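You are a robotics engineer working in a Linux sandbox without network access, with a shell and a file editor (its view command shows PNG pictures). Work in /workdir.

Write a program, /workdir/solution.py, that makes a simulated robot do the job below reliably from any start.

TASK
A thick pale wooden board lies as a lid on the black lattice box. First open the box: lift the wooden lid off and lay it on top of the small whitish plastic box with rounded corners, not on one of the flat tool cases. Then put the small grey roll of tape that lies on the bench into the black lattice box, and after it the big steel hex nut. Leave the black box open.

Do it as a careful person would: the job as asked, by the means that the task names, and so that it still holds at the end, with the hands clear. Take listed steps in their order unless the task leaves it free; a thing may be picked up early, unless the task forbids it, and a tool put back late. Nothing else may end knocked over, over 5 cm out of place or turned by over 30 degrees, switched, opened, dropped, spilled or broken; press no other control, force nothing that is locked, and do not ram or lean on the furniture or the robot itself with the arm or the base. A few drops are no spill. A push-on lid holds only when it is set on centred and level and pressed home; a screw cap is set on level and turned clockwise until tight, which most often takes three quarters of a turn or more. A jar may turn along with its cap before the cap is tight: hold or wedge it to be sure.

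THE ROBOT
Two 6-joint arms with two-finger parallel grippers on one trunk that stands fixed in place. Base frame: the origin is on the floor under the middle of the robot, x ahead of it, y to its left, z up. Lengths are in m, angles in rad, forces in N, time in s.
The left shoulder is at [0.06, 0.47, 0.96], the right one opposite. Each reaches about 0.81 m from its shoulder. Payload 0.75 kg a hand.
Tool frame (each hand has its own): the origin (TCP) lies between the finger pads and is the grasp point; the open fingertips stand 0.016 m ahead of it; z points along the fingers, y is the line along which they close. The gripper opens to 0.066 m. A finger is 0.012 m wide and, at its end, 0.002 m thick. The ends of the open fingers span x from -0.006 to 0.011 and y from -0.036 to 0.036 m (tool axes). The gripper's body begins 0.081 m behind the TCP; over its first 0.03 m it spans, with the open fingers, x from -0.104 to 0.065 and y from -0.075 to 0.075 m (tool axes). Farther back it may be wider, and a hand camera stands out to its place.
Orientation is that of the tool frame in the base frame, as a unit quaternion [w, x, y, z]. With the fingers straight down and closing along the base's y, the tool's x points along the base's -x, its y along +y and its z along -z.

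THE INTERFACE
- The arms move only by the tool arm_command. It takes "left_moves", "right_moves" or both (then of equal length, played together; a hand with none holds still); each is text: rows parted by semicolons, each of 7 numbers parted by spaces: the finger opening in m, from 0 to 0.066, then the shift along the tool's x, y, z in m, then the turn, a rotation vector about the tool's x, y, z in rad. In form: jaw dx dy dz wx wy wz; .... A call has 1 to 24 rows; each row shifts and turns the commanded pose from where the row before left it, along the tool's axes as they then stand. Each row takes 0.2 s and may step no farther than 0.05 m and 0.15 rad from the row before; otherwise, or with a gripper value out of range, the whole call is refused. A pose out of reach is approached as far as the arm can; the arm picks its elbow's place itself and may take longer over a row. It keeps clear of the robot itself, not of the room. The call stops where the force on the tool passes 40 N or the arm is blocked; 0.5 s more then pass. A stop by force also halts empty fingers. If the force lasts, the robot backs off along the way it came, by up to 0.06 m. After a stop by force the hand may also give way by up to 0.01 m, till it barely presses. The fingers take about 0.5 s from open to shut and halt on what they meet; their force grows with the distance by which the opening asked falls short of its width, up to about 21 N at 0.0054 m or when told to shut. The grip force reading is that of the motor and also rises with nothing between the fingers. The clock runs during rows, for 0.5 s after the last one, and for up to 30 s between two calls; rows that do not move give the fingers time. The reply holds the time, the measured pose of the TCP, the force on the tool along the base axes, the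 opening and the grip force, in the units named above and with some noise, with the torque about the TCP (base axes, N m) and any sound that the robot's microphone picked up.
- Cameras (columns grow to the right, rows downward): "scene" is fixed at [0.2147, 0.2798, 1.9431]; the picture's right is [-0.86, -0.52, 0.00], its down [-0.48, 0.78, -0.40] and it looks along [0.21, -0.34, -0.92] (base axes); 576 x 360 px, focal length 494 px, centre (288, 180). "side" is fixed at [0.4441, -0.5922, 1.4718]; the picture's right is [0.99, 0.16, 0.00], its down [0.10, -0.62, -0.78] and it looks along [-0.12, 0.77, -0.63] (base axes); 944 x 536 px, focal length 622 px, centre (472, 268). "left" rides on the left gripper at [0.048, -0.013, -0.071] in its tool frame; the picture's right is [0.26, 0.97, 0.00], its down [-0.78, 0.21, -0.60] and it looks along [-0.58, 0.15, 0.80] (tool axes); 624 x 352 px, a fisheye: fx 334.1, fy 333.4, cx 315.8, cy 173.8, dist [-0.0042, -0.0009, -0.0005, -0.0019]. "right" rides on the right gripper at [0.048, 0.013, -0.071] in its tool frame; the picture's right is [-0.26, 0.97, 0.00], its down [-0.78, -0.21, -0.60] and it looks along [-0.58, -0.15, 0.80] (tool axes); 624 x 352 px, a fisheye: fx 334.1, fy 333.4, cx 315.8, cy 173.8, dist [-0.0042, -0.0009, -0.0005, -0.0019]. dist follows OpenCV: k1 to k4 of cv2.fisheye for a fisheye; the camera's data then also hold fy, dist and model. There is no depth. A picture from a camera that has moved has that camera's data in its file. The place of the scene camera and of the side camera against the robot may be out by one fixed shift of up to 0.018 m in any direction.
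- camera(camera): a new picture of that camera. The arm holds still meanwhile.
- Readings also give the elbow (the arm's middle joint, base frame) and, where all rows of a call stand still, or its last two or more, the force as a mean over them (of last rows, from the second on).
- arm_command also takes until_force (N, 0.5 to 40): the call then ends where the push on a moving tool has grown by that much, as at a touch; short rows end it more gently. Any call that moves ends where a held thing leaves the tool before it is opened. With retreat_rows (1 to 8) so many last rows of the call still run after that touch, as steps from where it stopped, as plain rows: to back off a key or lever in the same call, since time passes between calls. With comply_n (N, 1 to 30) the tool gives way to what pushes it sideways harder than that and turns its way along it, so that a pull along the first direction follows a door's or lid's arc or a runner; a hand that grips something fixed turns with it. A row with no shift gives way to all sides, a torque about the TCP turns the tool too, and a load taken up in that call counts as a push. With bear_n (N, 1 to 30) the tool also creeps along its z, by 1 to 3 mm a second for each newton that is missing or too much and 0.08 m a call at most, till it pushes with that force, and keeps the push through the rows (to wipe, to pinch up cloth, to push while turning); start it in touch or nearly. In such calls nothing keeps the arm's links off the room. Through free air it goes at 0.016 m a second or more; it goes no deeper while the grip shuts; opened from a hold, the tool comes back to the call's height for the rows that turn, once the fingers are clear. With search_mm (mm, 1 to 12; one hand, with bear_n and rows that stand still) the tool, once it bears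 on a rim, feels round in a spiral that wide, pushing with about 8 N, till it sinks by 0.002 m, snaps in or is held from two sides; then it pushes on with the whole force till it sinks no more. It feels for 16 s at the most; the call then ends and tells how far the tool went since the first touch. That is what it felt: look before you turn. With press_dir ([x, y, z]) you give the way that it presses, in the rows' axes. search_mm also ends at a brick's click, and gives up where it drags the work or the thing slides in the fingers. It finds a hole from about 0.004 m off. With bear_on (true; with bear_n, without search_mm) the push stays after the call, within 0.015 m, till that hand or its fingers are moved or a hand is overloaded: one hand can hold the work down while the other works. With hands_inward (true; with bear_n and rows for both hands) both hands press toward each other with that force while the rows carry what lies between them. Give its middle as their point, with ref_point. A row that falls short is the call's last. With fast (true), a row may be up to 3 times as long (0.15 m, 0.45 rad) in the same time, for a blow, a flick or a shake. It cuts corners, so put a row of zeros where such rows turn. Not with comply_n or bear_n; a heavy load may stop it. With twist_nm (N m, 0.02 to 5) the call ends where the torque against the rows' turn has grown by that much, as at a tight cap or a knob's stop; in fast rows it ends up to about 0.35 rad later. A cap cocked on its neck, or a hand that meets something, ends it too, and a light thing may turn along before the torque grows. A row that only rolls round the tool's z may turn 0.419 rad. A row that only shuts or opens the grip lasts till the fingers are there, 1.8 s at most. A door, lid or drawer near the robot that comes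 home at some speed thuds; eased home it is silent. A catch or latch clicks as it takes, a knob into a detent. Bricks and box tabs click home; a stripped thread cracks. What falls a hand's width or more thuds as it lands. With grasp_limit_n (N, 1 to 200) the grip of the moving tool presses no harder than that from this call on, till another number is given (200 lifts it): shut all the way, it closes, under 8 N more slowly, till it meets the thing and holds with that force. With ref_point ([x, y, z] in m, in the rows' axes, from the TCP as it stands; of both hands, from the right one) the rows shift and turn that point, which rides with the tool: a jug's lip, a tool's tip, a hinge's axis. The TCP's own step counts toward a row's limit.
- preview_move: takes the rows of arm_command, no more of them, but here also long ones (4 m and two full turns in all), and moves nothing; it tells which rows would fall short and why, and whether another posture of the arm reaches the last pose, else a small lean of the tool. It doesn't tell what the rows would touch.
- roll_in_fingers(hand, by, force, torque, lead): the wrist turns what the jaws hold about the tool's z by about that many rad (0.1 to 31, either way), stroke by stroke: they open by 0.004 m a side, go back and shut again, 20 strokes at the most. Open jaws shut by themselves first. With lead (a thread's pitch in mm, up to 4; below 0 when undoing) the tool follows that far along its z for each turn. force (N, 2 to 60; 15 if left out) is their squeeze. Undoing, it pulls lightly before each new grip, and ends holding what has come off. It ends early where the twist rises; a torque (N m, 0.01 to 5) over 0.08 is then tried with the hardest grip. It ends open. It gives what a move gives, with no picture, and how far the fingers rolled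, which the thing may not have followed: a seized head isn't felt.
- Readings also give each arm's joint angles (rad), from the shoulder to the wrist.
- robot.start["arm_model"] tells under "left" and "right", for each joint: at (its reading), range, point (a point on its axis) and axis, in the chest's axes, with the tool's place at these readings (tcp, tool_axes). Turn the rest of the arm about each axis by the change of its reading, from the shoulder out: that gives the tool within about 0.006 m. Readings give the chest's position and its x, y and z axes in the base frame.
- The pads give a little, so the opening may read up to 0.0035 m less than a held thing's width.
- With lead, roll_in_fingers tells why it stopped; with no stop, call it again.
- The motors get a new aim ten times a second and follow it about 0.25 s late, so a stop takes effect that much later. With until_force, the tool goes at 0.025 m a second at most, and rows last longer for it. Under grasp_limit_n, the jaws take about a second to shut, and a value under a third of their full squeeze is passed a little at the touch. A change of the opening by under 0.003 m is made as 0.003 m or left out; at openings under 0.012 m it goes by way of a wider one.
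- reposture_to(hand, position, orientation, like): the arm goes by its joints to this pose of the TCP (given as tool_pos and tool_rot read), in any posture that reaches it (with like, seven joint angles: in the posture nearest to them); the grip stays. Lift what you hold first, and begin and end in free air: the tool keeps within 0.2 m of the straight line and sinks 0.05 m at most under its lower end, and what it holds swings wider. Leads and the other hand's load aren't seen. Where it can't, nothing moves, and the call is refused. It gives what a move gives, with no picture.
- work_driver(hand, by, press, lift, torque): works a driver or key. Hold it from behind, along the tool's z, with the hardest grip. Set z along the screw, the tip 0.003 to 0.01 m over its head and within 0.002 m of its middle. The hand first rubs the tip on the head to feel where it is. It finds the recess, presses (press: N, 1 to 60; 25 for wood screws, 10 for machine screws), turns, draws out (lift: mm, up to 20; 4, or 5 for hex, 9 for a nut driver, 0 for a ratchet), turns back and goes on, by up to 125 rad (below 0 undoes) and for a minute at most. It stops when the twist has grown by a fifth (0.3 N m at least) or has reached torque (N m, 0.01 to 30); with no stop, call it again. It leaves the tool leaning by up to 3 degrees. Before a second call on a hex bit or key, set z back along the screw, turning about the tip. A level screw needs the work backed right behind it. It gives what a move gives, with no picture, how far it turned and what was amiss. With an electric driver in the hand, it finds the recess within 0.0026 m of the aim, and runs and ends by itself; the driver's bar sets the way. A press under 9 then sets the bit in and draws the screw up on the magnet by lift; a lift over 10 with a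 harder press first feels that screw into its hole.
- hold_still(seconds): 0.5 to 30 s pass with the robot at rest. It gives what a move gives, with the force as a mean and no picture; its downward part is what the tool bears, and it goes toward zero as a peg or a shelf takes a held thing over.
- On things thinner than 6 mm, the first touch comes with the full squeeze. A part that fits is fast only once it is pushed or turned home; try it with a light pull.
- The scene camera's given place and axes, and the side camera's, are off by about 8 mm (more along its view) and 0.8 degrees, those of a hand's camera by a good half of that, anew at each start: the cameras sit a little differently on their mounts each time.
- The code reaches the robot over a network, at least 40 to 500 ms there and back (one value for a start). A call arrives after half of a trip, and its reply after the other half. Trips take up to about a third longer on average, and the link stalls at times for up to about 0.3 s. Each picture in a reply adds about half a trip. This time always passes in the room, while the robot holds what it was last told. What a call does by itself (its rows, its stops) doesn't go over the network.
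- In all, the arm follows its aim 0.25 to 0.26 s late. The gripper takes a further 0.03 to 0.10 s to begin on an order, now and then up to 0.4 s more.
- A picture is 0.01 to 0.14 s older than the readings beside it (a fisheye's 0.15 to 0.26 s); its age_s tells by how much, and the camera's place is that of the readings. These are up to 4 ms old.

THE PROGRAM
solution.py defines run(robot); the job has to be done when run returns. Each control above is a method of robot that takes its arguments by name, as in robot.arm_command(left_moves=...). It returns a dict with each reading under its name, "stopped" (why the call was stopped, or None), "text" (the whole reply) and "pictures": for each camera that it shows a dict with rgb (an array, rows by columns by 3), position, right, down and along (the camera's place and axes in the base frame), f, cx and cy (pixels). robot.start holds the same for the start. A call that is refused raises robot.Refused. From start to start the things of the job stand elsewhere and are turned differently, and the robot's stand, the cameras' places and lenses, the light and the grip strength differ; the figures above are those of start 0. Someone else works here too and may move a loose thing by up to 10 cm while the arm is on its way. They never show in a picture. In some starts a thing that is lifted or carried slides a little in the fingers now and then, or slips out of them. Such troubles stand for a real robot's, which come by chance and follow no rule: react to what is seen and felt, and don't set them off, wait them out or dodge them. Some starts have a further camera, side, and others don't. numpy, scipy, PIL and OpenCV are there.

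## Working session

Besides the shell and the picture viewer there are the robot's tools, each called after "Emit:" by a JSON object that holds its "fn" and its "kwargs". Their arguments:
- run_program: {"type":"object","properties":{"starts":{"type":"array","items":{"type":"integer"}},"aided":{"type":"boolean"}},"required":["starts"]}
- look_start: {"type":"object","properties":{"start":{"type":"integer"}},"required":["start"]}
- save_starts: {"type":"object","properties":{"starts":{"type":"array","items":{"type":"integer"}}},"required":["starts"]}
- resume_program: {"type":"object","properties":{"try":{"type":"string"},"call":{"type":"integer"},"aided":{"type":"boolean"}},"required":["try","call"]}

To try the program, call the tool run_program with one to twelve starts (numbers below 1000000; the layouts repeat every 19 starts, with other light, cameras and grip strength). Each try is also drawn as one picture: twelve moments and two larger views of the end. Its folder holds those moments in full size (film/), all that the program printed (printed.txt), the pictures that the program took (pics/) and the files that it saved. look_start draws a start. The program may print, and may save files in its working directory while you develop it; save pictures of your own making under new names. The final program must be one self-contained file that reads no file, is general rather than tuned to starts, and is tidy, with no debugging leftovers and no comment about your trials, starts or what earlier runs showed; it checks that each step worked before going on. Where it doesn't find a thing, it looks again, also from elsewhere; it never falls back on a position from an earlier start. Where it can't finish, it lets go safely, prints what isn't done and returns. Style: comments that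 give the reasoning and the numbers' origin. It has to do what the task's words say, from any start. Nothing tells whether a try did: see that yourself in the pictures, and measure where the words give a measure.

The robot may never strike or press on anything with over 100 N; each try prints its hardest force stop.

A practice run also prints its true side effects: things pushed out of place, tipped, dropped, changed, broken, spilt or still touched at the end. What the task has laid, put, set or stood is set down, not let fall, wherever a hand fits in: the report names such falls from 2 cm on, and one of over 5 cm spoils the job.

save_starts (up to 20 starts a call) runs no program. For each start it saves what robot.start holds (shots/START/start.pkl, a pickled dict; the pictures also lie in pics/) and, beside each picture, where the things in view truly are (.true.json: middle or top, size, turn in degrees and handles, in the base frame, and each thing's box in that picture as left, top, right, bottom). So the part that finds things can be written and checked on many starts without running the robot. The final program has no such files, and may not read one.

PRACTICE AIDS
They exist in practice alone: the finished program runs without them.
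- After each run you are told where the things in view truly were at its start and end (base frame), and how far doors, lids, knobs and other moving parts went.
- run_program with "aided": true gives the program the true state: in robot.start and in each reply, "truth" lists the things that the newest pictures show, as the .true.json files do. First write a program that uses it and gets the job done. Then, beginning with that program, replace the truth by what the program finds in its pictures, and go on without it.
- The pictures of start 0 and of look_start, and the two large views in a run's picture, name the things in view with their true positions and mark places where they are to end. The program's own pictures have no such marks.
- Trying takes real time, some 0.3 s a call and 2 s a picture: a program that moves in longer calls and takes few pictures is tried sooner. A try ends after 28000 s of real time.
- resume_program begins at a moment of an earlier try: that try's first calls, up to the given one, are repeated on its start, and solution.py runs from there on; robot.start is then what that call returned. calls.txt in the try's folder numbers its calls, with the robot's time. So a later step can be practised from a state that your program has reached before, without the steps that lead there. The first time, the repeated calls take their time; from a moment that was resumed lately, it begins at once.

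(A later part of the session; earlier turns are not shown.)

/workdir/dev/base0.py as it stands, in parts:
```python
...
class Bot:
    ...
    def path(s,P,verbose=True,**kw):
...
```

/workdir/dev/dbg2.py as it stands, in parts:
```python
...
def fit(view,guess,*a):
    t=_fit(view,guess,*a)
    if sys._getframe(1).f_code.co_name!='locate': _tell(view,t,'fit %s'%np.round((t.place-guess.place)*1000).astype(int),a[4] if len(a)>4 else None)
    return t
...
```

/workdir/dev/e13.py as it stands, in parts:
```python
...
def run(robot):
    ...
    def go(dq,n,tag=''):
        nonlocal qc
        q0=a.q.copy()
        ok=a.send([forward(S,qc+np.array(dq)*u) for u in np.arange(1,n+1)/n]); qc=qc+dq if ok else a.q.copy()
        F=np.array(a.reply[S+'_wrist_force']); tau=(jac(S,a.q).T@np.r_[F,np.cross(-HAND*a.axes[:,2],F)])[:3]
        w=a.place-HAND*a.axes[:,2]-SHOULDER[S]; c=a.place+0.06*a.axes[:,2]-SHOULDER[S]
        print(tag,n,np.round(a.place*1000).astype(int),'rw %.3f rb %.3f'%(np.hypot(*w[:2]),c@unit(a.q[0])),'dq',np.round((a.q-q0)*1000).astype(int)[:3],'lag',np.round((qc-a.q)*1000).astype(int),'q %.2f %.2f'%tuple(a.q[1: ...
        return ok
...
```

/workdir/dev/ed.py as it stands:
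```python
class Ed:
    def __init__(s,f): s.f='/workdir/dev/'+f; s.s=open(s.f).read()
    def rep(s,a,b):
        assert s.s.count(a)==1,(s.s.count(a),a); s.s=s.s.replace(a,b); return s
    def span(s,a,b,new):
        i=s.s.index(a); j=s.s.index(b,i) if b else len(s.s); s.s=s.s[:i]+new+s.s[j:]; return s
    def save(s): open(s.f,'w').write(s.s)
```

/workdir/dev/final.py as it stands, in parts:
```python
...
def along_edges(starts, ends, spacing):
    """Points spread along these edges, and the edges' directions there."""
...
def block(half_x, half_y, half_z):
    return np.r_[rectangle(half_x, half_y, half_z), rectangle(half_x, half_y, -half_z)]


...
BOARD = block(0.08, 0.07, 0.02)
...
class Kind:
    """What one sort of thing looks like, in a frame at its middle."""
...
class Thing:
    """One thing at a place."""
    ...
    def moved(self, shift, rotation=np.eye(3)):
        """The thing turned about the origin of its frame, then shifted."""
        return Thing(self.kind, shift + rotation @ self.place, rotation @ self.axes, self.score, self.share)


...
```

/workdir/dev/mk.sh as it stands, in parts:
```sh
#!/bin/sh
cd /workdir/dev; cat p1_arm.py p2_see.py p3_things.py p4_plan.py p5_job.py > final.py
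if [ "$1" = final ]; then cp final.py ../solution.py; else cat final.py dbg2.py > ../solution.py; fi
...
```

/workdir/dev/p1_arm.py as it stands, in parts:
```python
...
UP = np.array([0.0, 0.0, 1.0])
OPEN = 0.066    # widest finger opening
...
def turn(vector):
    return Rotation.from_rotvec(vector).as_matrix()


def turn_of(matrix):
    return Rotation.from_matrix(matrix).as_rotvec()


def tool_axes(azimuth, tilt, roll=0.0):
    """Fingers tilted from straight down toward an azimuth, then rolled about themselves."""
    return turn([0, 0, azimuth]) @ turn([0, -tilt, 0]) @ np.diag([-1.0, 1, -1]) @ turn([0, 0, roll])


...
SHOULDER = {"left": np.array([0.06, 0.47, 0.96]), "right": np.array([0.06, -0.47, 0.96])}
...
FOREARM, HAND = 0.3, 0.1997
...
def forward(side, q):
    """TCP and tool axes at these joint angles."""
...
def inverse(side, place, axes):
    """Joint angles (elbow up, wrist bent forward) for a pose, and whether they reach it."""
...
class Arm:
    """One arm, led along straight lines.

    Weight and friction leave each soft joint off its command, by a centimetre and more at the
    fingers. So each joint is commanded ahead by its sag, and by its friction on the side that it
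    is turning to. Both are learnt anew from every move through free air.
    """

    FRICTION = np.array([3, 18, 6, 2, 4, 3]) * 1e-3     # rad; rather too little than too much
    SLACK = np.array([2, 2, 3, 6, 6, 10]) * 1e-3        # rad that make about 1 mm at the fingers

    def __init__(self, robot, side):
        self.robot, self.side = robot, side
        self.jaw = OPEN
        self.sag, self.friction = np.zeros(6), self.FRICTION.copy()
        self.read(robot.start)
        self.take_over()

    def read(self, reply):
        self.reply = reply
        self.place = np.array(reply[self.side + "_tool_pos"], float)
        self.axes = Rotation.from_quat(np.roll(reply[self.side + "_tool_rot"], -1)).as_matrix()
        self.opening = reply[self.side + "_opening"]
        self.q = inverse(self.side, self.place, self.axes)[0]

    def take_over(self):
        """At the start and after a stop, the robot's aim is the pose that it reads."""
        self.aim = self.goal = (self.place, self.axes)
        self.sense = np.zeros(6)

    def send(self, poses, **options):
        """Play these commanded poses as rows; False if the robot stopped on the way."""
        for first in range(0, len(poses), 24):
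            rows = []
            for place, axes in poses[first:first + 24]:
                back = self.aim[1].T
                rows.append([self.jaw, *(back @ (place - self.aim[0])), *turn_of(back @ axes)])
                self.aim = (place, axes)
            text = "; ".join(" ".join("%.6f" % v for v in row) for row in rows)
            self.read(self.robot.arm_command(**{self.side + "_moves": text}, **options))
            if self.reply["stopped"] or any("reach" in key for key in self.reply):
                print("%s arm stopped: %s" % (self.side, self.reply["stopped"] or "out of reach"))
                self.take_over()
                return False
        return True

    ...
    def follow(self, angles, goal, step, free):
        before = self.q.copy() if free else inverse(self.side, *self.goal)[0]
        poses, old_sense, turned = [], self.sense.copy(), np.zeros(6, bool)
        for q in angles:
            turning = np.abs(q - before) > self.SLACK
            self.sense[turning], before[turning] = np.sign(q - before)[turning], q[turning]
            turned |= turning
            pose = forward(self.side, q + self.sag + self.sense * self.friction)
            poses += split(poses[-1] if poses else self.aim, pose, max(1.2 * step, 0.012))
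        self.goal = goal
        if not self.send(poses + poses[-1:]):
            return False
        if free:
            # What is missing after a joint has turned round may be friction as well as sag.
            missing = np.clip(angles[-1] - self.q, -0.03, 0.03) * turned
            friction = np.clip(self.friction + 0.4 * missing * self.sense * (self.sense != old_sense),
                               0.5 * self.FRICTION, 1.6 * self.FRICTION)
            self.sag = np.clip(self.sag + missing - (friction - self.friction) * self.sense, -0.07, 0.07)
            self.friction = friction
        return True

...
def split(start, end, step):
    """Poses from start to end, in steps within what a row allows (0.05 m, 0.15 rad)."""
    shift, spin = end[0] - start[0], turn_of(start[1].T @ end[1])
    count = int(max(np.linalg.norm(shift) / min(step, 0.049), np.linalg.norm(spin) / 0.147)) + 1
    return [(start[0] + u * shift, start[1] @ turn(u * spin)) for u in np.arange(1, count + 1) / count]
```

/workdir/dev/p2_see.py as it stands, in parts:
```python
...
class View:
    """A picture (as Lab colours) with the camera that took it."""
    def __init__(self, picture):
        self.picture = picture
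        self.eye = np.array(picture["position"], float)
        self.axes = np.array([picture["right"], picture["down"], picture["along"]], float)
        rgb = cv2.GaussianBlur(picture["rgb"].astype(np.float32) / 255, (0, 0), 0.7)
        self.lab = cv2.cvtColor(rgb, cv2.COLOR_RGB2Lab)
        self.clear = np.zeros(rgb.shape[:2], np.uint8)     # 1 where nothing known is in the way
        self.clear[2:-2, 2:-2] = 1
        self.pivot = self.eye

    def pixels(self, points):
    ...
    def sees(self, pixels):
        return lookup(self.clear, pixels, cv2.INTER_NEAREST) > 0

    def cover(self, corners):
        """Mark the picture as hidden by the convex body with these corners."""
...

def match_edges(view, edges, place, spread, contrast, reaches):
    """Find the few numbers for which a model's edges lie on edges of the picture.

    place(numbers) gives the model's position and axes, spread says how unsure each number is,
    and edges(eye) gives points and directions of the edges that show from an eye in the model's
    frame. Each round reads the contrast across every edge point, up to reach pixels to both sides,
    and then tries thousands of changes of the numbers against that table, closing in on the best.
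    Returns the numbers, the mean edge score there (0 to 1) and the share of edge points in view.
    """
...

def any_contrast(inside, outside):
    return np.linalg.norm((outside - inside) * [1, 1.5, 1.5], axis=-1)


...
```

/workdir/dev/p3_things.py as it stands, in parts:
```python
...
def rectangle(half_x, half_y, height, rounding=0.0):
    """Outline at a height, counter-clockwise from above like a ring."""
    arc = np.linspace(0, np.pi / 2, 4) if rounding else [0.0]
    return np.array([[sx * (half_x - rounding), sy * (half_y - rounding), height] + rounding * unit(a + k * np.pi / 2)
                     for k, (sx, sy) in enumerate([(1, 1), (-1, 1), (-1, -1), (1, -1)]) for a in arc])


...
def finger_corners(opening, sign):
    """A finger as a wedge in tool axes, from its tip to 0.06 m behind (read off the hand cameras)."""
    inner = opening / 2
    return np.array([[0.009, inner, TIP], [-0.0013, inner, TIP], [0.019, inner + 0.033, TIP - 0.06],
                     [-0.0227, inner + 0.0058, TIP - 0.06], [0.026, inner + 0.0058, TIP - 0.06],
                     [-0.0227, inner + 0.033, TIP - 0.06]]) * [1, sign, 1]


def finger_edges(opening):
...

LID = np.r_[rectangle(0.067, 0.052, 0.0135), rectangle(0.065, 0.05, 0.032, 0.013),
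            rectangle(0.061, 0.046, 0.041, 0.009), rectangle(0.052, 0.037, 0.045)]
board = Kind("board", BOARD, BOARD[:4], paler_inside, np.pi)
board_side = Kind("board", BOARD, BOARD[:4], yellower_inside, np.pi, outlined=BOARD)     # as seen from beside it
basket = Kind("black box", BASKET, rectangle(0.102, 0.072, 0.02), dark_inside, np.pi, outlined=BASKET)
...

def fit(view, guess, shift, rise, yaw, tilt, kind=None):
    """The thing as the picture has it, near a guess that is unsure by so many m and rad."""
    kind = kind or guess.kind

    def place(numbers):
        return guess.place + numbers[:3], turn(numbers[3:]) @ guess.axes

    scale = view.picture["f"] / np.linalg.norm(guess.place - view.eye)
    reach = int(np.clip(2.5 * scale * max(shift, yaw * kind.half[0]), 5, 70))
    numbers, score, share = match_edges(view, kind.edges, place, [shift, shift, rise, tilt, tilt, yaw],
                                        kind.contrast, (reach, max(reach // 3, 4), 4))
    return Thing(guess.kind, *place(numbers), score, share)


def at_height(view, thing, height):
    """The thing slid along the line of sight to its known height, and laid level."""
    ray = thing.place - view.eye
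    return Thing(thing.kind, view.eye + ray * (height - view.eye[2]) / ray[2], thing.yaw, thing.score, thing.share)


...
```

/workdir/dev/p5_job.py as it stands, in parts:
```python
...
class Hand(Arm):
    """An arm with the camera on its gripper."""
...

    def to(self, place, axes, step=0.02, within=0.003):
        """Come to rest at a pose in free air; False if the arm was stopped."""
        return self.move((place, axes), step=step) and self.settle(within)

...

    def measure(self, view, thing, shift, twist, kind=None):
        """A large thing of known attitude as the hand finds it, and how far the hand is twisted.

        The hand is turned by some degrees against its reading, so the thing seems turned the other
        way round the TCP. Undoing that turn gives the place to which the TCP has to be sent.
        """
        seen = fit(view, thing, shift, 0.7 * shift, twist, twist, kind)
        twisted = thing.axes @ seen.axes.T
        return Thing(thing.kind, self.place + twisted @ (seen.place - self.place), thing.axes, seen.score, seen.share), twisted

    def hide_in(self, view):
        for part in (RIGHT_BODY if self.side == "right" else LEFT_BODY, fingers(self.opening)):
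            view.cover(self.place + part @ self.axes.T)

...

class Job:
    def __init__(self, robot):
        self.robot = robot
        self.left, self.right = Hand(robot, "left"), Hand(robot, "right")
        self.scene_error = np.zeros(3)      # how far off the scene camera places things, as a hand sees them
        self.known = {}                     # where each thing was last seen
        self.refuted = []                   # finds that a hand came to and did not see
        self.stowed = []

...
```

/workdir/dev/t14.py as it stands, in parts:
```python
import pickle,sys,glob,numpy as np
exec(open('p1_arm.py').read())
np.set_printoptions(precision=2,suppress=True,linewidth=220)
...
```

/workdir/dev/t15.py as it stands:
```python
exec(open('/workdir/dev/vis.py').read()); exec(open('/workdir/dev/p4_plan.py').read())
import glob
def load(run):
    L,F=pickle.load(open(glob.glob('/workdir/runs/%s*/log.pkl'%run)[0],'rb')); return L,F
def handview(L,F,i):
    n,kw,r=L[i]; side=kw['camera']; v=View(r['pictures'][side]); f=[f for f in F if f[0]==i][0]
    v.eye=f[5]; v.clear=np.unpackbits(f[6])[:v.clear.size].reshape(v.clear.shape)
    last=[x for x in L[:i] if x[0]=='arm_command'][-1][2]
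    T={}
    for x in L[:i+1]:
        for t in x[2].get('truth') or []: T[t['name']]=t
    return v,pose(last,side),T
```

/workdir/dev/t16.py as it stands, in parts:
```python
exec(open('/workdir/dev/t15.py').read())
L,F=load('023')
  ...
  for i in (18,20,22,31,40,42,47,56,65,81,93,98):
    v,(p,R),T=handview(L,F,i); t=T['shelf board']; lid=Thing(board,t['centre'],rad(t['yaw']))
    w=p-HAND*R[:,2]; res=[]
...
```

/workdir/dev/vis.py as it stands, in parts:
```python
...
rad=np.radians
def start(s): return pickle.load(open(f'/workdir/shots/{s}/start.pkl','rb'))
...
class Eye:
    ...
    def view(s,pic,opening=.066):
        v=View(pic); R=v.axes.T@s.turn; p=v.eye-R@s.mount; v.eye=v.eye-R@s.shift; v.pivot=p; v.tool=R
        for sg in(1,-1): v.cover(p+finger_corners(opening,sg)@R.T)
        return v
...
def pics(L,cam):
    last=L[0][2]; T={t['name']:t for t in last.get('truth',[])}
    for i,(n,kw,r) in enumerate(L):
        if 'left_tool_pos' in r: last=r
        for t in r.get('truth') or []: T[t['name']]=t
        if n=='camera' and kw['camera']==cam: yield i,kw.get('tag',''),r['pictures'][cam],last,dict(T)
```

View /workdir/dev/m1.png

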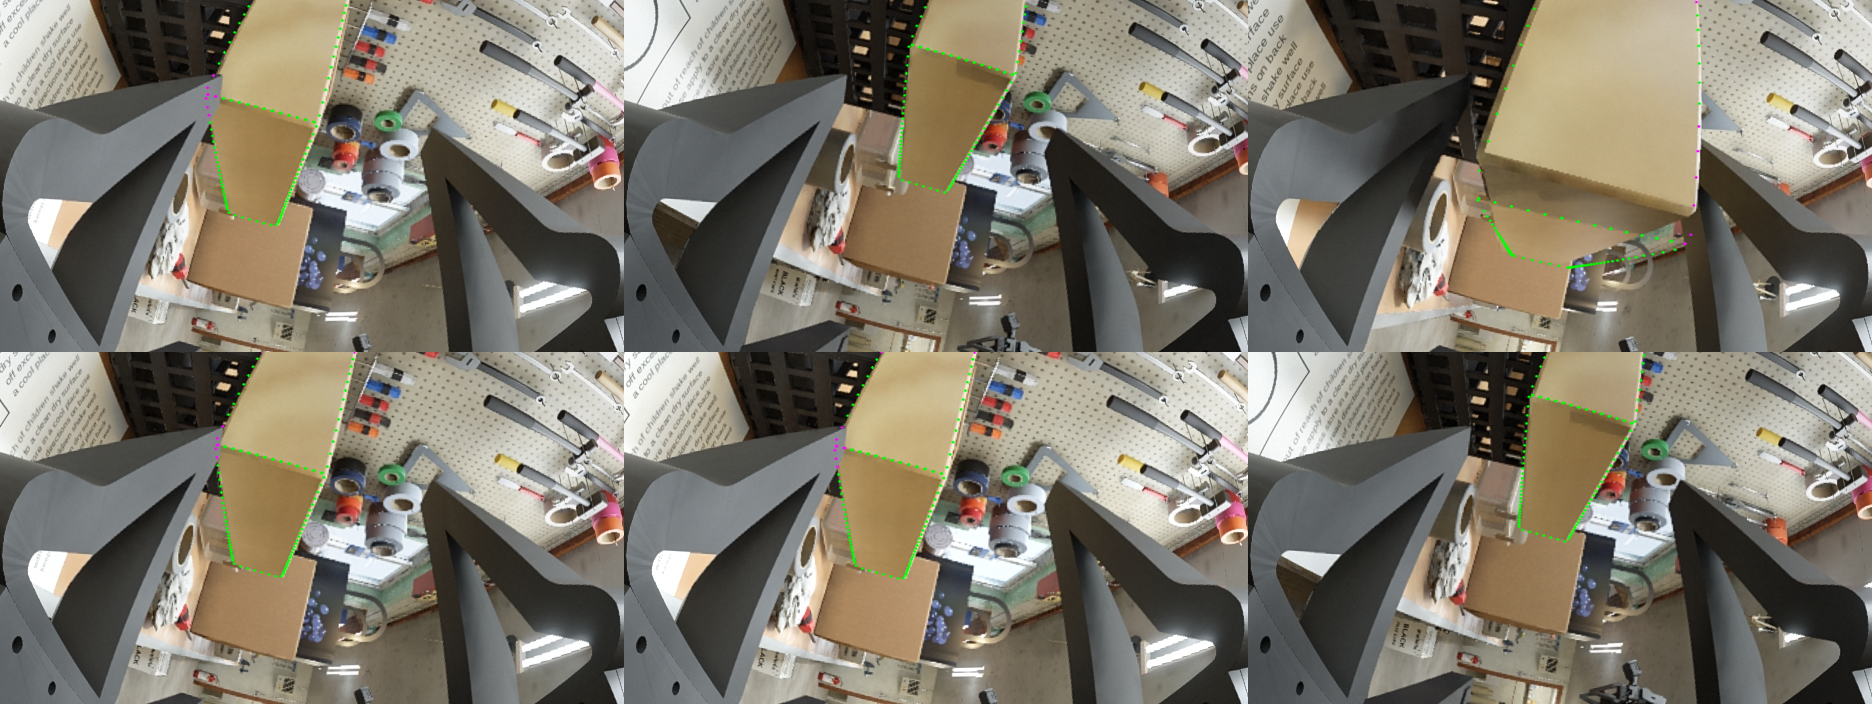

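View /workdir/start0/pics/000_scene.png

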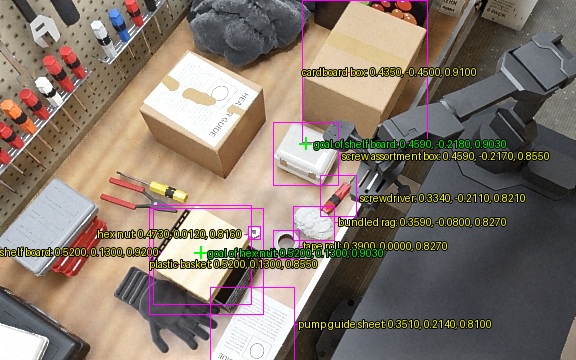

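View /workdir/start0/pics/000_side.png

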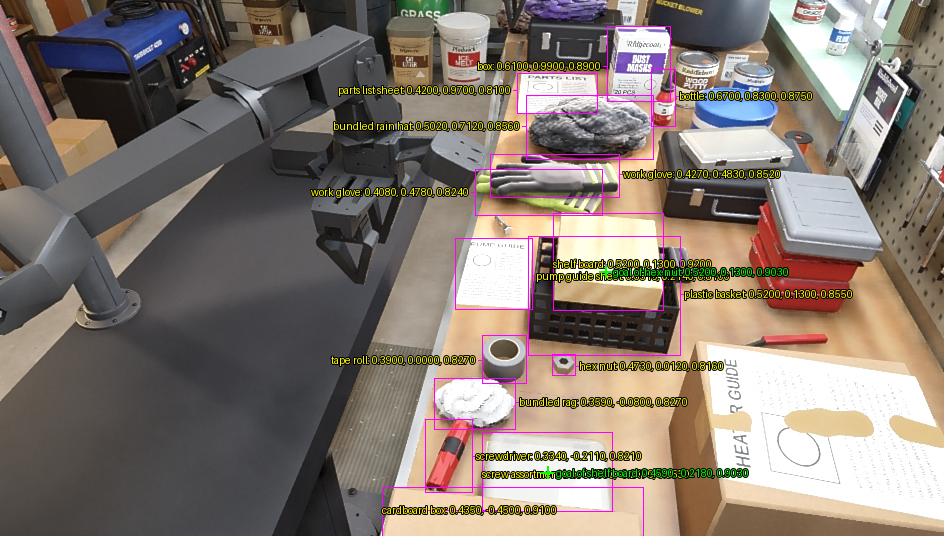

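```bash
cd /workdir/runs; python - <<'E'
import glob,pickle,collections
for d in sorted(glob.glob('0*')):
    fs=glob.glob(d+'/*.pkl')
    if not fs: print(d,'-'); continue
    X=pickle.load(open(fs[0],'rb')); L=X[0] if isinstance(X,tuple) else X
    try:
        c=collections.Counter(kw.get('camera') for n,kw,r in L if n=='camera')
        print(d,fs[0].split('/')[-1],len(L),dict(c),'truth' if any(r.get('truth') for n,kw,r in L) else '')
    except Exception as e: print(d,'?',e)
E
python - <<'E'
import pickle
s=pickle.load(open('/workdir/shots/7/start.pkl','rb'))
print(s.keys()); print(s['arm_model']['left'])
E
```

```text
002_start0 log.pkl 19 {'right': 2, 'left': 4, 'side': 3} truth
003_start16 log.pkl 30 {'left': 3, 'right': 3, 'side': 7} truth
004_start16 log.pkl 1 {} 
005_start16 log.pkl 27 {} truth
006_start16 log.pkl 22 {'left': 3, 'right': 3, 'side': 5} truth
007_start16 log.pkl 24 {'scene': 3} truth
008_start10 log.pkl 47 {'scene': 8} truth
009_start16 log.pkl 42 {'scene': 8} truth
010_start16 log.pkl 42 {'scene': 8} truth
011_start16 log.pkl 22 {'side': 8, 'left': 4} truth
012_start0 log.pkl 58 {'scene': 10, 'side': 7, 'left': 1, 'right': 8} truth
012_start6 log.pkl 60 {'scene': 10, 'side': 7, 'left': 1, 'right': 8} truth
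015_start0 log.pkl 45 {'scene': 2, 'left': 16} truth
015_start6 log.pkl 46 {'scene': 2, 'left': 16} truth
016_start7 log.pkl 100 {'scene': 9, 'left': 8} truth
017_start7 log.pkl 55 {'scene': 9, 'left': 2, 'right': 9} truth
018_start7 -
019_start16 -
020_start16 -
021_start7 -
022_start16 -
023_start7 log.pkl 104 {'scene': 9, 'left': 16} truth
dict_keys(['stopped', 'text', 'clock', 'left_tool_pos', 'left_tool_rot', 'left_wrist_force', 'left_ft_torque', 'left_opening', 'left_grip_force', 'left_joint angles', 'left_elbow', 'right_tool_pos', 'right_tool_rot', 'right_wrist_force', 'right_ft_torque', 'right_opening', 'right_grip_force', 'right_joint angles', 'right_elbow', 'chest position', 'chest axes', 'pictures', 'arm_model'])
{'at': [0.85382, -0.04747, 0.0, 1.34687, 0.00192, 1.85232, 0.85329], 'range': [[-3.05433, 3.05433], [-1.81514, 1.22173], [0.0, 0.0], [0.03491, 3.10669], [-3.05433, 3.05433], [-1.8326, 2.19911], [-3.05433, 3.05433]], 'point': [[0.06, 0.47, -0.048], [0.06, 0.47, 0.0], [0.06, 0.47, 0.0], [0.0897, 0.4359, 0.3025], [0.2163, 0.2907, 0.3561], [0.2797, 0.2181, 0.3829], [0.2788, 0.2187, 0.2782]], 'axis': [[0.0, 0.0, -1.0], [0.7538, 0.6571, 0.0], [0.0, 0.0, 0.0], [0.7538, 0.6571, 0.0], [-0.6331, 0.7262, -0.2681], [0.7541, 0.6567, -0.0019], [0.0082, -0.0064, 0.9999]], 'slides': [False, False, False, False, False, False, False], 'tcp': [0.2781, 0.2193, 0.1832], 'tool_axes': [[-1.0, 0.0002, 0.0074], [0.0003, 1.0, 0.0064], [-0.0074, 0.0064, -1.0]]}
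```

```bash
cd /workdir/dev; cat > t17.py <<'E'
exec(open('/workdir/dev/t15.py').read())
class Side(Kind):
    def edges(s,eye):
        p,d=Kind.edges(s,eye)
        if np.all(np.abs(eye[:2])>s.half[:2]+0.005):
            c=np.r_[np.sign(eye[:2])*(s.half[:2]-s.ch/2),0]; h=s.half[2]*UP
            p2,d2=along_edges(np.array([c-h,c+h]),np.array([c+h,c-h]),s.spacing/2); p,d=np.r_[p,p2],np.r_[d,d2]
        return p,d
ch=.002
K=Side('board',BOARD,BOARD[:4],yellower_inside,np.pi,outlined=np.r_[block(.08-ch,.07-ch,.02),block(.08,.07-ch,.02-ch),block(.08-ch,.07,.02-ch)]); K.ch=ch
def jac(side,q):
    p,R=forward(side,q); J=[]
    for d in np.eye(6)*1e-5:
        p2,R2=forward(side,q+d); J.append(np.r_[p2-p,turn_of(R2@R.T)]/1e-5)
    return np.array(J).T
for f in sys.argv[1:]:
    X=pickle.load(open(glob.glob('/workdir/runs/%s*/log.pkl'%f)[0],'rb')); L=X[0] if isinstance(X,tuple) else X
    print(f)
    for side in ('left','right'):
        eye=Eye(L[0][2],side)
        for i,tag,pic,last,T in list(pics(L,side))[:9]:
            v=eye.view(pic,last[side+'_opening']); p,R=v.pivot,v.tool; t=T['shelf board']
            if t['tilt']>1 or t['centre'][2]>.925: continue
            lid=Thing(board,t['centre'],rad(t['yaw'])); w=p-HAND*R[:,2]; res=[]
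            kind=board if v.eye[2]>1.0 else K
            for a in (-.1,0,.1):
              for b in (-.1,0,.1):
                g=lid.moved(-w).moved(w,turn(R@[a,b,0])); res.append(fit(v,g,0.008,0.007,0.04,0.04,kind))
            s=max(res,key=lambda t:t.score*t.share**.3); tw=lid.axes@s.axes.T
            if s.score<.52 or s.share<.4: continue
            e=lid.place-(p+tw@(s.place-p)); q=inverse(side,p,R)[0]; J=jac(side,q)
            W=np.diag([1/.003]*3+[1/.01]*3); dq=np.linalg.solve(J.T@W@W@J+np.eye(6)/.05**2,J.T@W@W@np.r_[e,turn_of(tw)])
            print(' ',side[0],i,'%.2f %.2f'%(s.score,s.share),'q',q.round(1),'e',(e*1e3).round().astype(int),'tw',np.degrees(turn_of(tw)).round(1),'dq',np.degrees(dq).round(1))
E
time python t17.py 002 003 006 012_start0 012_start6 015_start0 015_start6 016 017 023
```

```text
002
  l 8 0.81 0.45 q [-0.8 -0.1  1.4  0.   1.9 -0.8] e [ 7  9 -1] tw [-0.2  1.8 -1.7] dq [ 2.4  0.4 -0.3 -1.2  0.9  3.7]
003
  l 2 0.82 0.66 q [-0.1  0.2  1.6 -0.8  1.4  1.6] e [-1 -5  3] tw [-0.3  2.7  1.1] dq [-0.5  0.4 -0.8 -0.3  1.  -3.1]
  l 5 0.75 0.62 q [-0.1  0.3  1.8 -0.9  1.2  1.9] e [ 1 -4  3] tw [-0.7  2.7  0.8] dq [-0.2  0.7 -1.1 -0.3  1.4 -2.7]
  l 19 0.60 0.55 q [-0.1  0.3  1.7 -0.8  1.2  1.7] e [-1 -5  0] tw [-0.8  2.   1.5] dq [-0.4  0.3  0.  -1.   0.  -2.1]
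  r 6 0.79 0.66 q [ 0.9  0.7  1.2  0.5  0.3 -0.5] e [-1  2 -1] tw [-0.4 -0.2 -0.4] dq [ 0.3  0.3 -0.1 -1.1 -0.4  1.1]
  r 20 0.65 0.55 q [ 0.9  0.8  0.9  0.2  0.5 -0.2] e [ 2  3 -2] tw [-0.9  1.1  0.9] dq [-0.2  1.2 -2.2  1.   2.3 -1. ]
006
  l 4 0.77 0.57 q [-0.1  0.3  1.8 -0.9  1.1  1.9] e [ 1 -3  1] tw [-3.9  3.   0.4] dq [ 0.9  1.7 -0.9 -3.3  2.9  0.2]
  l 10 0.75 0.57 q [-0.1  0.3  1.8 -0.9  1.1  1.9] e [ 2 -2  1] tw [-4.1  3.   0. ] dq [ 1.1  1.9 -1.3 -3.4  3.4  0.6]
  l 18 0.66 0.52 q [-0.2  0.3  1.7 -0.9  1.2  1.8] e [ 2 -4  0] tw [-1.1  3.1 -0. ] dq [ 0.   1.7 -1.8 -0.8  2.2 -1.9]
  r 5 0.80 0.65 q [ 0.9  0.7  1.2  0.7  0.3 -0.8] e [-1  2 -2] tw [ 0.8 -0.1 -0.4] dq [ 0.3  0.3  0.1  0.8 -1.  -0.2]
  r 11 0.81 0.65 q [ 0.9  0.7  1.2  0.6  0.3 -0.8] e [-1  3 -1] tw [ 0.4 -0.1 -0.6] dq [ 0.3  0.3  0.1 -0.  -0.9  0.5]
  r 19 0.74 0.64 q [ 0.9  0.7  1.1  0.5  0.5 -0.6] e [-1  2 -3] tw [-0.   0.1 -0.2] dq [ 0.2  0.4 -0.3 -0.2 -0.3  0.5]
012_start0
  l 6 0.82 0.79 q [-0.6  0.4  1.1  0.   1.7 -0. ] e [-5  4  2] tw [0.4 1.4 0.5] dq [ 0.3 -0.4  0.3 -0.5  1.4 -0.3]
  r 23 0.69 0.67 q [ 1.3  0.8  1.4 -1.8  1.   0.7] e [-4 34 -7] tw [ 3.  -0.6 -1.1] dq [ 1.5  5.8 -9.1  1.7  1.4 -0.7]
  r 30 0.74 0.80 q [ 1.2  0.9  1.2 -1.8  0.9  0.6] e [-3  7 -3] tw [ 3.2  1.6 -0.5] dq [ 0.5  1.1 -1.9  1.3 -0.   2.2]
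  r 32 0.71 0.42 q [ 1.2  0.9  1.2 -1.8  0.9  0.5] e [-4  7 -3] tw [ 3.2  1.4 -0.7] dq [ 0.7  1.2 -2.1  1.4  0.4  2.1]
012_start6
  l 6 0.79 0.82 q [-0.6  0.4  0.9  0.   1.7 -0. ] e [-1  4 -2] tw [ 0.9 -0.1  1.1] dq [-0.  -0.3  0.8  0.8  0.1 -1. ]
  r 22 0.64 0.64 q [ 1.   0.6  1.8 -2.5  0.8  1.2] e [-12   3 -10] tw [-0.9  3.7  0.9] dq [ 1.1 -0.7  1.1  1.4 -2.8  0.6]
  r 29 0.55 0.62 q [ 1.   0.7  1.6 -2.5  0.7  1.1] e [-14   3  -9] tw [-0.   4.2  0.3] dq [ 1.2 -0.8  1.3  2.5 -2.4  0.7]
  r 55 0.65 1.00 q [ 1.4  0.5  1.9 -1.6  1.4  0.8] e [-4  9 -8] tw [1.7 0.7 2. ] dq [ 0.7  0.8 -0.3 -0.5 -1.6  2. ]
015_start0
  l 5 0.83 0.80 q [-0.6  0.4  1.1  0.   1.6 -0. ] e [ 0 -3  0] tw [ 0.2  1.4 -1.1] dq [ 0.1  1.  -1.5 -0.7  1.5  1. ]
  l 10 0.79 0.41 q [-0.6  0.5  1.3  0.   0.9 -0. ] e [ 2  1 -1] tw [ 0.1  0.8 -1.6] dq [ 0.5  0.5 -0.6 -1.4  0.8  2.5]
  l 12 0.83 0.41 q [-0.6  0.4  1.4  0.   0.9 -0. ] e [ 2  1 -1] tw [ 0.2  0.8 -2.1] dq [ 0.5  0.5 -0.7 -1.6  0.8  3.1]
  l 14 0.83 0.43 q [-0.7  0.4  1.4  0.   0.8 -0. ] e [ 2  1 -2] tw [ 0.6  1.2 -1.1] dq [ 0.4  0.8 -1.2 -1.1  1.5  1.9]
  l 16 0.83 0.44 q [-0.7  0.4  1.5  0.   0.8 -0.1] e [ 1  1 -1] tw [ 0.4  1.1 -1.5] dq [ 0.4  0.6 -0.8 -1.4  1.1  2.4]
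  l 18 0.81 0.46 q [-0.7  0.3  1.5  0.1  0.8 -0.1] e [ 2  1 -2] tw [ 0.4  1.  -1.7] dq [ 0.5  0.6 -0.8 -1.4  0.9  2.7]
  l 20 0.83 0.45 q [-0.7  0.3  1.4  0.   1.  -0.1] e [ 1  1 -2] tw [ 0.1  0.9 -1.8] dq [ 0.5  0.4 -0.3 -1.4  0.5  2.6]
  l 22 0.85 0.72 q [-0.7  0.3  1.2  0.   1.6 -0. ] e [ 1 -2 -3] tw [-0.5  1.3 -1.7] dq [ 0.4  0.8 -0.5 -1.2  0.4  2. ]
  l 28 0.82 0.40 q [-0.7  0.4  1.5  0.   0.8 -0. ] e [ 1  2 -2] tw [ 0.1  0.8 -2.1] dq [ 0.6  0.3 -0.4 -1.7  0.6  3.2]
015_start6
  l 5 0.79 0.85 q [-0.7  0.4  0.9 -0.   1.7 -0. ] e [ 2 -3 -3] tw [1.6 0.3 1.2] dq [-0.6  1.3 -1.5  1.2  1.1 -1.5]
  l 19 0.84 0.42 q [-0.7  0.7  0.8  0.   1.2 -0.1] e [ 2 -1 -2] tw [ 1.2 -0.1  1.1] dq [-0.3  0.8 -1.2  1.4  0.9 -1.3]
  l 21 0.79 0.80 q [-0.6  0.5  0.9 -0.   1.7 -0. ] e [ 3  0 -3] tw [0.8 0.4 0.5] dq [ 0.   0.8 -0.8  0.4  0.6 -0.3]
016
  l 6 0.83 0.77 q [-0.6  0.3  1.2 -0.   1.6 -0. ] e [ 0  2 -1] tw [-3.3  3.8  0.4] dq [ 2.3  0.6 -0.7 -4.8  1.3  1.3]
  l 16 0.83 0.80 q [-0.6  0.1  1.5  0.   1.5 -0. ] e [-3 -2 -3] tw [-2.9  3.4  1.3] dq [ 1.7  0.4  0.  -4.2  0.5  0.1]
  l 28 0.82 0.81 q [-0.6  0.1  1.5  0.   1.5 -0. ] e [-3 -1 -2] tw [-3.   3.7  1.4] dq [ 1.9  0.4 -0.1 -4.5  0.9  0.4]
  l 38 0.83 0.81 q [-0.6  0.1  1.5  0.   1.5 -0. ] e [-3 -1 -3] tw [-3.1  3.5  1.3] dq [ 1.8  0.3  0.1 -4.4  0.6  0.4]
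  l 51 0.82 0.81 q [-0.6  0.1  1.5  0.   1.5 -0. ] e [-2 -1 -2] tw [-3.1  3.8  1.4] dq [ 1.9  0.4 -0.3 -4.6  1.   0.5]
  l 64 0.81 0.78 q [-0.6  0.1  1.5  0.   1.5 -0. ] e [-2  0 -1] tw [-3.1  3.9  1.3] dq [ 2.1  0.5 -0.4 -4.6  1.1  0.7]
  l 77 0.81 0.78 q [-0.6  0.1  1.5  0.   1.5 -0. ] e [-1  0  0] tw [-3.1  4.5  1.2] dq [ 2.4  0.8 -1.  -5.   1.7  1. ]
  l 90 0.82 0.80 q [-0.6  0.1  1.5  0.   1.5 -0. ] e [-3 -1 -2] tw [-3.   3.6  1.2] dq [ 1.8  0.4 -0.1 -4.3  0.8  0.4]
017
  l 6 0.82 0.76 q [-0.6  0.3  1.2 -0.   1.6 -0. ] e [0 2 0] tw [-3.2  3.9  0.3] dq [ 2.3  0.7 -0.8 -4.8  1.5  1.3]
  r 15 0.80 0.58 q [ 0.9 -0.2  1.5 -0.   1.8  0.2] e [-1 15  3] tw [2.6 3.5 0.2] dq [-0.8  2.  -2.4  4.3  0.4  0.1]
  r 22 0.61 0.72 q [ 1.4  0.8  1.3 -1.9  1.   0.7] e [ 14 -14  -7] tw [ 0.9  3.2 -3.4] dq [-1.2 -0.4  0.7  3.4  0.2  0.7]
  r 25 0.76 0.43 q [ 1.4  0.9  1.3 -2.   1.   0.7] e [15 -9 -8] tw [ 0.6  1.9 -4.4] dq [-0.8  1.1 -1.3  3.8  1.5 -0.7]
  r 27 0.58 0.61 q [ 1.3  1.   1.1 -1.9  0.8  0.6] e [ 15 -11  -6] tw [ 1.1  3.9 -3.2] dq [-1.1 -0.3  0.2  4.2 -0.1  0.2]
  r 31 0.71 0.41 q [ 1.3  1.   1.  -1.9  0.8  0.5] e [14 -5 -8] tw [ 1.   4.3 -3. ] dq [-1.   0.4 -1.3  5.  -0.4 -0.8]
023
  l 6 0.83 0.76 q [-0.6  0.3  1.2 -0.   1.6 -0. ] e [ 0  2 -1] tw [-3.3  3.8  0.4] dq [ 2.3  0.5 -0.7 -4.8  1.3  1.3]
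  l 18 0.60 0.70 q [-0.9  0.1  2.8  2.8  1.3 -1.5] e [21 22  6] tw [-1.1 -1.   6.5] dq [ 3.3 -0.4 -0.5 -3.1  0.8  0.4]
  l 20 0.57 0.70 q [-0.9  0.2  2.9  2.8  1.4 -1.5] e [24 18  7] tw [-0.7 -0.3  6.1] dq [ 3.9 -1.3 -0.8 -2.3 -1.1  0.3]
  l 31 0.60 0.72 q [-0.9  0.1  2.8  2.8  1.3 -1.5] e [21 22  7] tw [-1.1 -0.8  6.5] dq [ 3.3 -0.7 -0.5 -3.1  0.4  0.4]
  l 40 0.61 0.70 q [-0.9  0.1  2.8  2.8  1.3 -1.5] e [21 22  6] tw [-1.1 -1.   6.5] dq [ 3.4 -0.4 -0.4 -3.   0.8  0.4]
  l 42 0.58 0.70 q [-0.9  0.2  2.9  2.8  1.5 -1.6] e [24 19  8] tw [-0.4 -0.   6.3] dq [ 3.7 -1.9 -0.7 -2.6 -1.9  0.4]
  l 56 0.60 0.71 q [-0.9  0.1  2.8  2.8  1.3 -1.5] e [21 22  6] tw [-1.  -0.9  6.5] dq [ 3.3 -0.5 -0.4 -3.2  0.6  0.4]
real	0m35.890s
user	1m10.905s
sys	0m0.244s
```

```bash
cd /workdir/dev; cp p1_arm.py p1_old.py; cp p2_see.py p2_old.py; cp p5_job.py p5_old2.py; cat > /tmp/e.py <<'E'
import sys; sys.path.insert(0,'/workdir/dev')
from ed import Ed
e=Ed('p1_arm.py')
e.rep('''    is turning to. Both are learnt anew from every move through free air.
''','''    is turning to. Both are learnt anew from every move through free air. The joints also stand
    some degrees off their readings; place, axes, q and all goals are net of these offsets.
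''')
e.rep('''        self.sag, self.friction = np.zeros(6), self.FRICTION.copy()
''','''        self.offset, self.sag, self.friction = np.zeros(6), np.zeros(6), self.FRICTION.copy()
''')
e.span('''    def read(self, reply):''','''    def send(''','''    def read(self, reply):
        self.reply = reply
        self.opening = reply[self.side + "_opening"]
        self.reading = (np.array(reply[self.side + "_tool_pos"], float),
                        Rotation.from_quat(np.roll(reply[self.side + "_tool_rot"], -1)).as_matrix())
        self.q = inverse(self.side, *self.reading)[0] + self.offset
        told, true = forward(self.side, self.q - self.offset), forward(self.side, self.q)
        self.place, self.axes = self.reading[0] + true[0] - told[0], true[1] @ told[1].T @ self.reading[1]

    def take_over(self):
        """At the start and after a stop, the robot's aim is the pose that it reads."""
        self.aim, self.goal = self.reading, (self.place, self.axes)
        self.sense = np.zeros(6)

    def correct(self, change):
        """Take the joints' offsets as so much larger."""
        self.offset = self.offset + change
        self.goal = forward(self.side, inverse(self.side, *self.goal)[0] + change)
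        self.read(self.reply)

''')
e.rep("forward(self.side, q + self.sag + self.sense * self.friction)","forward(self.side, q - self.offset + self.sag + self.sense * self.friction)")
e.save()

e=Ed('p2_see.py')
e.rep("        self.pivot = self.eye\n","")
e.span('def match_edges(','def any_contrast','''def match_edges(view, edges, place, contrast, start):
    """Find the few numbers for which a model's edges lie on edges of the picture.

    place(numbers) gives the model's position and axes, where each number is expected to be 0 give
    or take 1; edges(eye) gives points and directions of the edges that show from an eye in the
    model's frame. Each round reads the contrast across every edge point, some pixels to both sides,
    and then tries thousands of changes of the numbers against that table, closing in on the best.
    Returns the numbers, their covariance, the mean edge score (0 to 1) and the share of edge in view.
    """
    random = np.random.default_rng(0)
    numbers, same = np.array(start, float), np.eye(len(start))
    for narrowing in (1, 0.4, 0.15, 0):
        position, axes = place(numbers)
        points, directions = edges((view.eye - position) @ axes)
        pixels = view.pixels(position + points @ axes.T)
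        tangent = view.pixels(position + (points + 1e-4 * directions) @ axes.T) - pixels
        tangent /= np.linalg.norm(tangent, axis=1)[:, None] + 1e-12
        outward = tangent[:, ::-1] * [1, -1]
        slopes = np.array([100 * ((view.pixels(position + points @ axes.T) - pixels) * outward).sum(1)
                           for position, axes in map(place, numbers + 0.01 * same)])
        shown = view.sees(pixels)
        if shown.sum() < 8:
            return numbers, same, 0.0, 0.0
        reach = int(max(narrowing * min(2.2 * np.linalg.norm(slopes[:, shown], axis=0).mean(), 70), 4))
        if reach == 4 and 0 < narrowing < 1:
            continue
        probes = pixels[:, None] + np.arange(-reach - 2, reach + 2.1, 0.5)[:, None] * outward[:, None]
        seen = view.sees(probes)
        seen = seen[:, :-4] & seen[:, 4:]
        used = seen.any(1) | shown
        probes, tangent, slopes, seen = probes[used], tangent[used], slopes[:, used], seen[used]
        colours = sum(view.colours(probes + k * tangent[:, None]) for k in (-1.5, 0, 1.5)) / 3
        strength = contrast(colours[:, :-4], colours[:, 4:]).astype(np.float32) * seen
        # Strong edges count alike, yet keep their peak; hidden places count as a weak edge.
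        table = strength / (cv2.dilate(strength, np.ones((1, 9))) + 4.0)
        table[~seen] = 0.25
        rows, mean, leverage = np.arange(len(table)), np.zeros(len(same)), slopes @ slopes.T / len(table)
        scatter = np.linalg.inv(same + leverage * (1.5 / reach)**2)
        for _ in range(12):
            blur = np.sqrt(np.trace(scatter @ leverage))
            soft = cv2.GaussianBlur(table, (0, 1), max(0.25 * blur, 0.3) * 2)
            tries = mean + random.standard_normal((2000, len(same))) @ np.linalg.cholesky(scatter).T
            columns = np.clip(2 * (tries @ slopes + reach) + 0.5, 0, table.shape[1] - 1).astype(int)
            value = soft[rows, columns].mean(1) - 0.004 * ((numbers + tries)**2).sum(1)
            best = tries[np.argsort(value)[-40:]]
            mean, scatter = best.mean(0), 0.75 * np.cov(best.T) + 0.25 * scatter
        # What the edges cannot tell goes back to 0; together they tell their place to about 0.25 pixel.
        covariance = np.linalg.inv(same + leverage / 0.25**2)
        numbers = (same - covariance) @ (numbers + mean)
    columns = np.clip(2 * (mean @ slopes + reach) + 0.5, 0, table.shape[1] - 1).astype(int)
    score = (table[rows, columns] * seen[rows, columns]).sum() / max(seen[rows, columns].sum(), 1)
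    return numbers, covariance, score, shown.mean()


''')
e.save()

e=Ed('p3_things.py')
e.span('def fit(view','def at_height','''def fit(view, guess, shift, rise, yaw, tilt, kind=None):
    """The thing as the picture has it, near a guess that is unsure by so many m and rad."""
    kind = kind or guess.kind

    def place(numbers):
        return guess.place + numbers[:3] * [shift, shift, rise], turn(numbers[3:] * [tilt, tilt, yaw]) @ guess.axes

    numbers, _, score, share = match_edges(view, kind.edges, place, kind.contrast, np.zeros(6))
    return Thing(guess.kind, *place(numbers), score, share)


''')
e.rep('''LID = np.r_[rectangle(0.067''','''class Beside(Kind):
    """The board as a hand at its own height sees it: its outline and the upright edge nearest the eye."""

    def edges(self, eye):
        points, directions = super().edges(eye)
        if np.any(np.abs(eye[:2]) < self.half[:2] + 0.005):
            return points, directions
        ends = np.r_[np.sign(eye[:2]) * (self.half[:2] - 0.001), 0] + np.outer([-1, 1], self.half[2] * UP)
        # Either face may be the brighter one, so the edge is taken in both directions.
        upright = along_edges(ends, ends[::-1], self.spacing / 2)
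        return np.r_[points, upright[0]], np.r_[directions, upright[1]]


BEVELLED = np.r_[block(0.078, 0.068, 0.02), block(0.08, 0.068, 0.018), block(0.078, 0.07, 0.018)]
LID = np.r_[rectangle(0.067''')
e.rep('board_side = Kind("board", BOARD, BOARD[:4], yellower_inside, np.pi, outlined=BOARD)     # as seen from beside it','board_side = Beside("board", BOARD, BOARD[:4], yellower_inside, np.pi, outlined=BEVELLED)')
e.save()

e=Ed('p5_job.py')
e.span('''    def __init__(self, robot, side):
        super()''','''    def to(self''','''    def __init__(self, robot, side):
        super().__init__(robot, side)
        self.camera_error, self.camera_score = np.zeros(3), 0.0
        # The offsets turn the hand by 2 to 6 degrees, yet leave its TCP within some millimetres
        # while it points down at the bench. That gives their covariance before any is measured.
        self.measured_at = inverse(side, SHOULDER[side] * [1, 0.4, 1] + [0.35, 0, 0], tool_axes(0, 0))[0]
        slopes = np.array([forward(side, self.measured_at + change)[0] - forward(side, self.measured_at)[0]
                           for change in 0.001 * np.eye(6)]) / 0.001
        self.doubt = np.linalg.inv(np.diag(np.radians([2, 1.2, 1.5, 3.5, 2.5, 2.5])**-2) + slopes @ slopes.T / 0.004**2)

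    def look(self):
        """A picture with the fingers marked in it. Wide open, they show how the camera sits on its mount."""
        view = View(self.robot.camera(camera=self.side)["pictures"][self.side])
        twist = self.axes @ self.reading[1].T
        view.eye, view.axes = self.place + twist @ (view.eye - self.reading[0]), view.axes @ twist.T
        if self.opening > OPEN - 0.002:
            numbers, _, score, _ = match_edges(view, lambda eye: finger_edges(self.opening),
                                               lambda numbers: (self.place + self.axes @ numbers * 0.004, self.axes),
                                               dark_inside, np.zeros(3))
            if score > self.camera_score:
                self.camera_error, self.camera_score = numbers * 0.004, score
        view.eye = view.eye - self.axes @ self.camera_error
        for sign in (1, -1):
            view.cover(self.place + finger_corners(self.opening, sign) @ self.axes.T)
        return view

''')
e.span('''    def measure(self''','''    def hide_in''','''    def measure(self, view, thing, shift, sure, kind=None):
        """A large thing, known to within shift m, as the hand's picture has it; None if it is not there.

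        The thing stands level at a known height, so the same fit tells how the hand is truly turned
        and how high it is. That refines the joints' offsets, as in a Kalman filter.
        """
        kind = kind or thing.kind
        # The joints' play turns over between postures, by about a degree.
        play = 0.003 + 0.014 * min(np.abs(self.q - self.measured_at).max(), 1)
        root = np.linalg.cholesky(self.doubt + play**2 * np.eye(6))
        believed = forward(self.side, self.q)

        def moved(numbers):
            return Thing(thing.kind, thing.place + numbers[6:9] * [shift, shift, 0.001], thing.yaw + 0.015 * numbers[9])

        def place(numbers):
            true, there = forward(self.side, self.q + root @ numbers[:6]), moved(numbers)
            back = believed[1] @ true[1].T
            return believed[0] + back @ (there.place - true[0]), back @ there.axes

        starts = np.r_[np.zeros((1, 10)), np.random.default_rng(0).standard_normal((4, 10))]
        numbers, covariance, score, share = max(
            (match_edges(view, kind.edges, place, kind.contrast, start) for start in np.r_[starts, -starts[1:]]),
            key=lambda found: found[2] * found[3] + 0.25 * (1 - found[3]) - 0.004 * found[0] @ found[0])
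        if score < sure or share < 0.25:
            return None
        self.doubt, self.measured_at = root @ covariance[:6, :6] @ root.T, self.q
        self.correct(root @ numbers[:6])
        return moved(numbers)

''')
e.save()
E
python /tmp/e.py; cat > t18.py <<'E'
exec(open('/workdir/dev/t15.py').read())
src=open('/workdir/dev/p5_job.py').read(); exec(src[:src.index('class Job')])
import time
_me=match_edges; RES=[]
def match_edges(*a):
    r=_me(*a); RES.append((r,a)); return r
class Fake:
    def __init__(s,L): s.start=L[0][2]
    def camera(s,camera): return {'pictures':{camera:s.pic}}
ims=[]
for f in sys.argv[1:]:
    X=pickle.load(open(glob.glob('/workdir/runs/%s*/log.pkl'%f)[0],'rb')); L=X[0] if isinstance(X,tuple) else X
    print(f)
    for side in ('left','right'):
        R=Fake(L); h=Hand(R,side); eye=Eye(L[0][2],side)
        for i,tag,pic,last,T in list(pics(L,side))[:6]:
            t=T['shelf board']
            if t['tilt']>1 or t['centre'][2]>.925: continue
            R.pic=pic; h.read(last); v=h.look(); creep=np.linalg.norm(eye.view(pic).pivot-h.reading[0]); p0=h.place
            lid=Thing(board,np.array(t['centre']),rad(t['yaw'])); kind=board if v.eye[2]>1.0 else board_side; RES.clear(); t0=time.time()
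            s=h.measure(v,lid,0.003,0.45,kind); r,a=max(RES,key=lambda x:x[0][2]*x[0][3]+.25*(1-x[0][3])-.004*x[0][0]@x[0][0])
            print(' ',side[0],i,np.round([x[0][2] for x in RES],2),'%.2f'%r[3],'|n| %.1f'%np.linalg.norm(r[0]),'off',np.degrees(h.offset).round(1),'step',((h.place-p0)*1e3).round().astype(int),s and ((s.place-lid.place)*1e3).round().astype(int),'creep %.1f'%(creep*1e3),'%.1fs'%(time.time()-t0))
E
python t18.py 023 017 012_start0 012_start6 015_start0
```

```text
023Traceback (most recent call last):
  File "/workdir/dev/t18.py", line 15, in <module>
    R=Fake(L); h=Hand(R,side); eye=Eye(L[0][2],side)
                                   ~~~^^^^^^^^^^^^^^
  File "<string>", line 26, in __init__
  File "/workdir/dev/t18.py", line 6, in match_edges
    r=_me(*a); RES.append((r,a)); return r
TypeError: match_edges() takes 5 positional arguments but 6 were given
```

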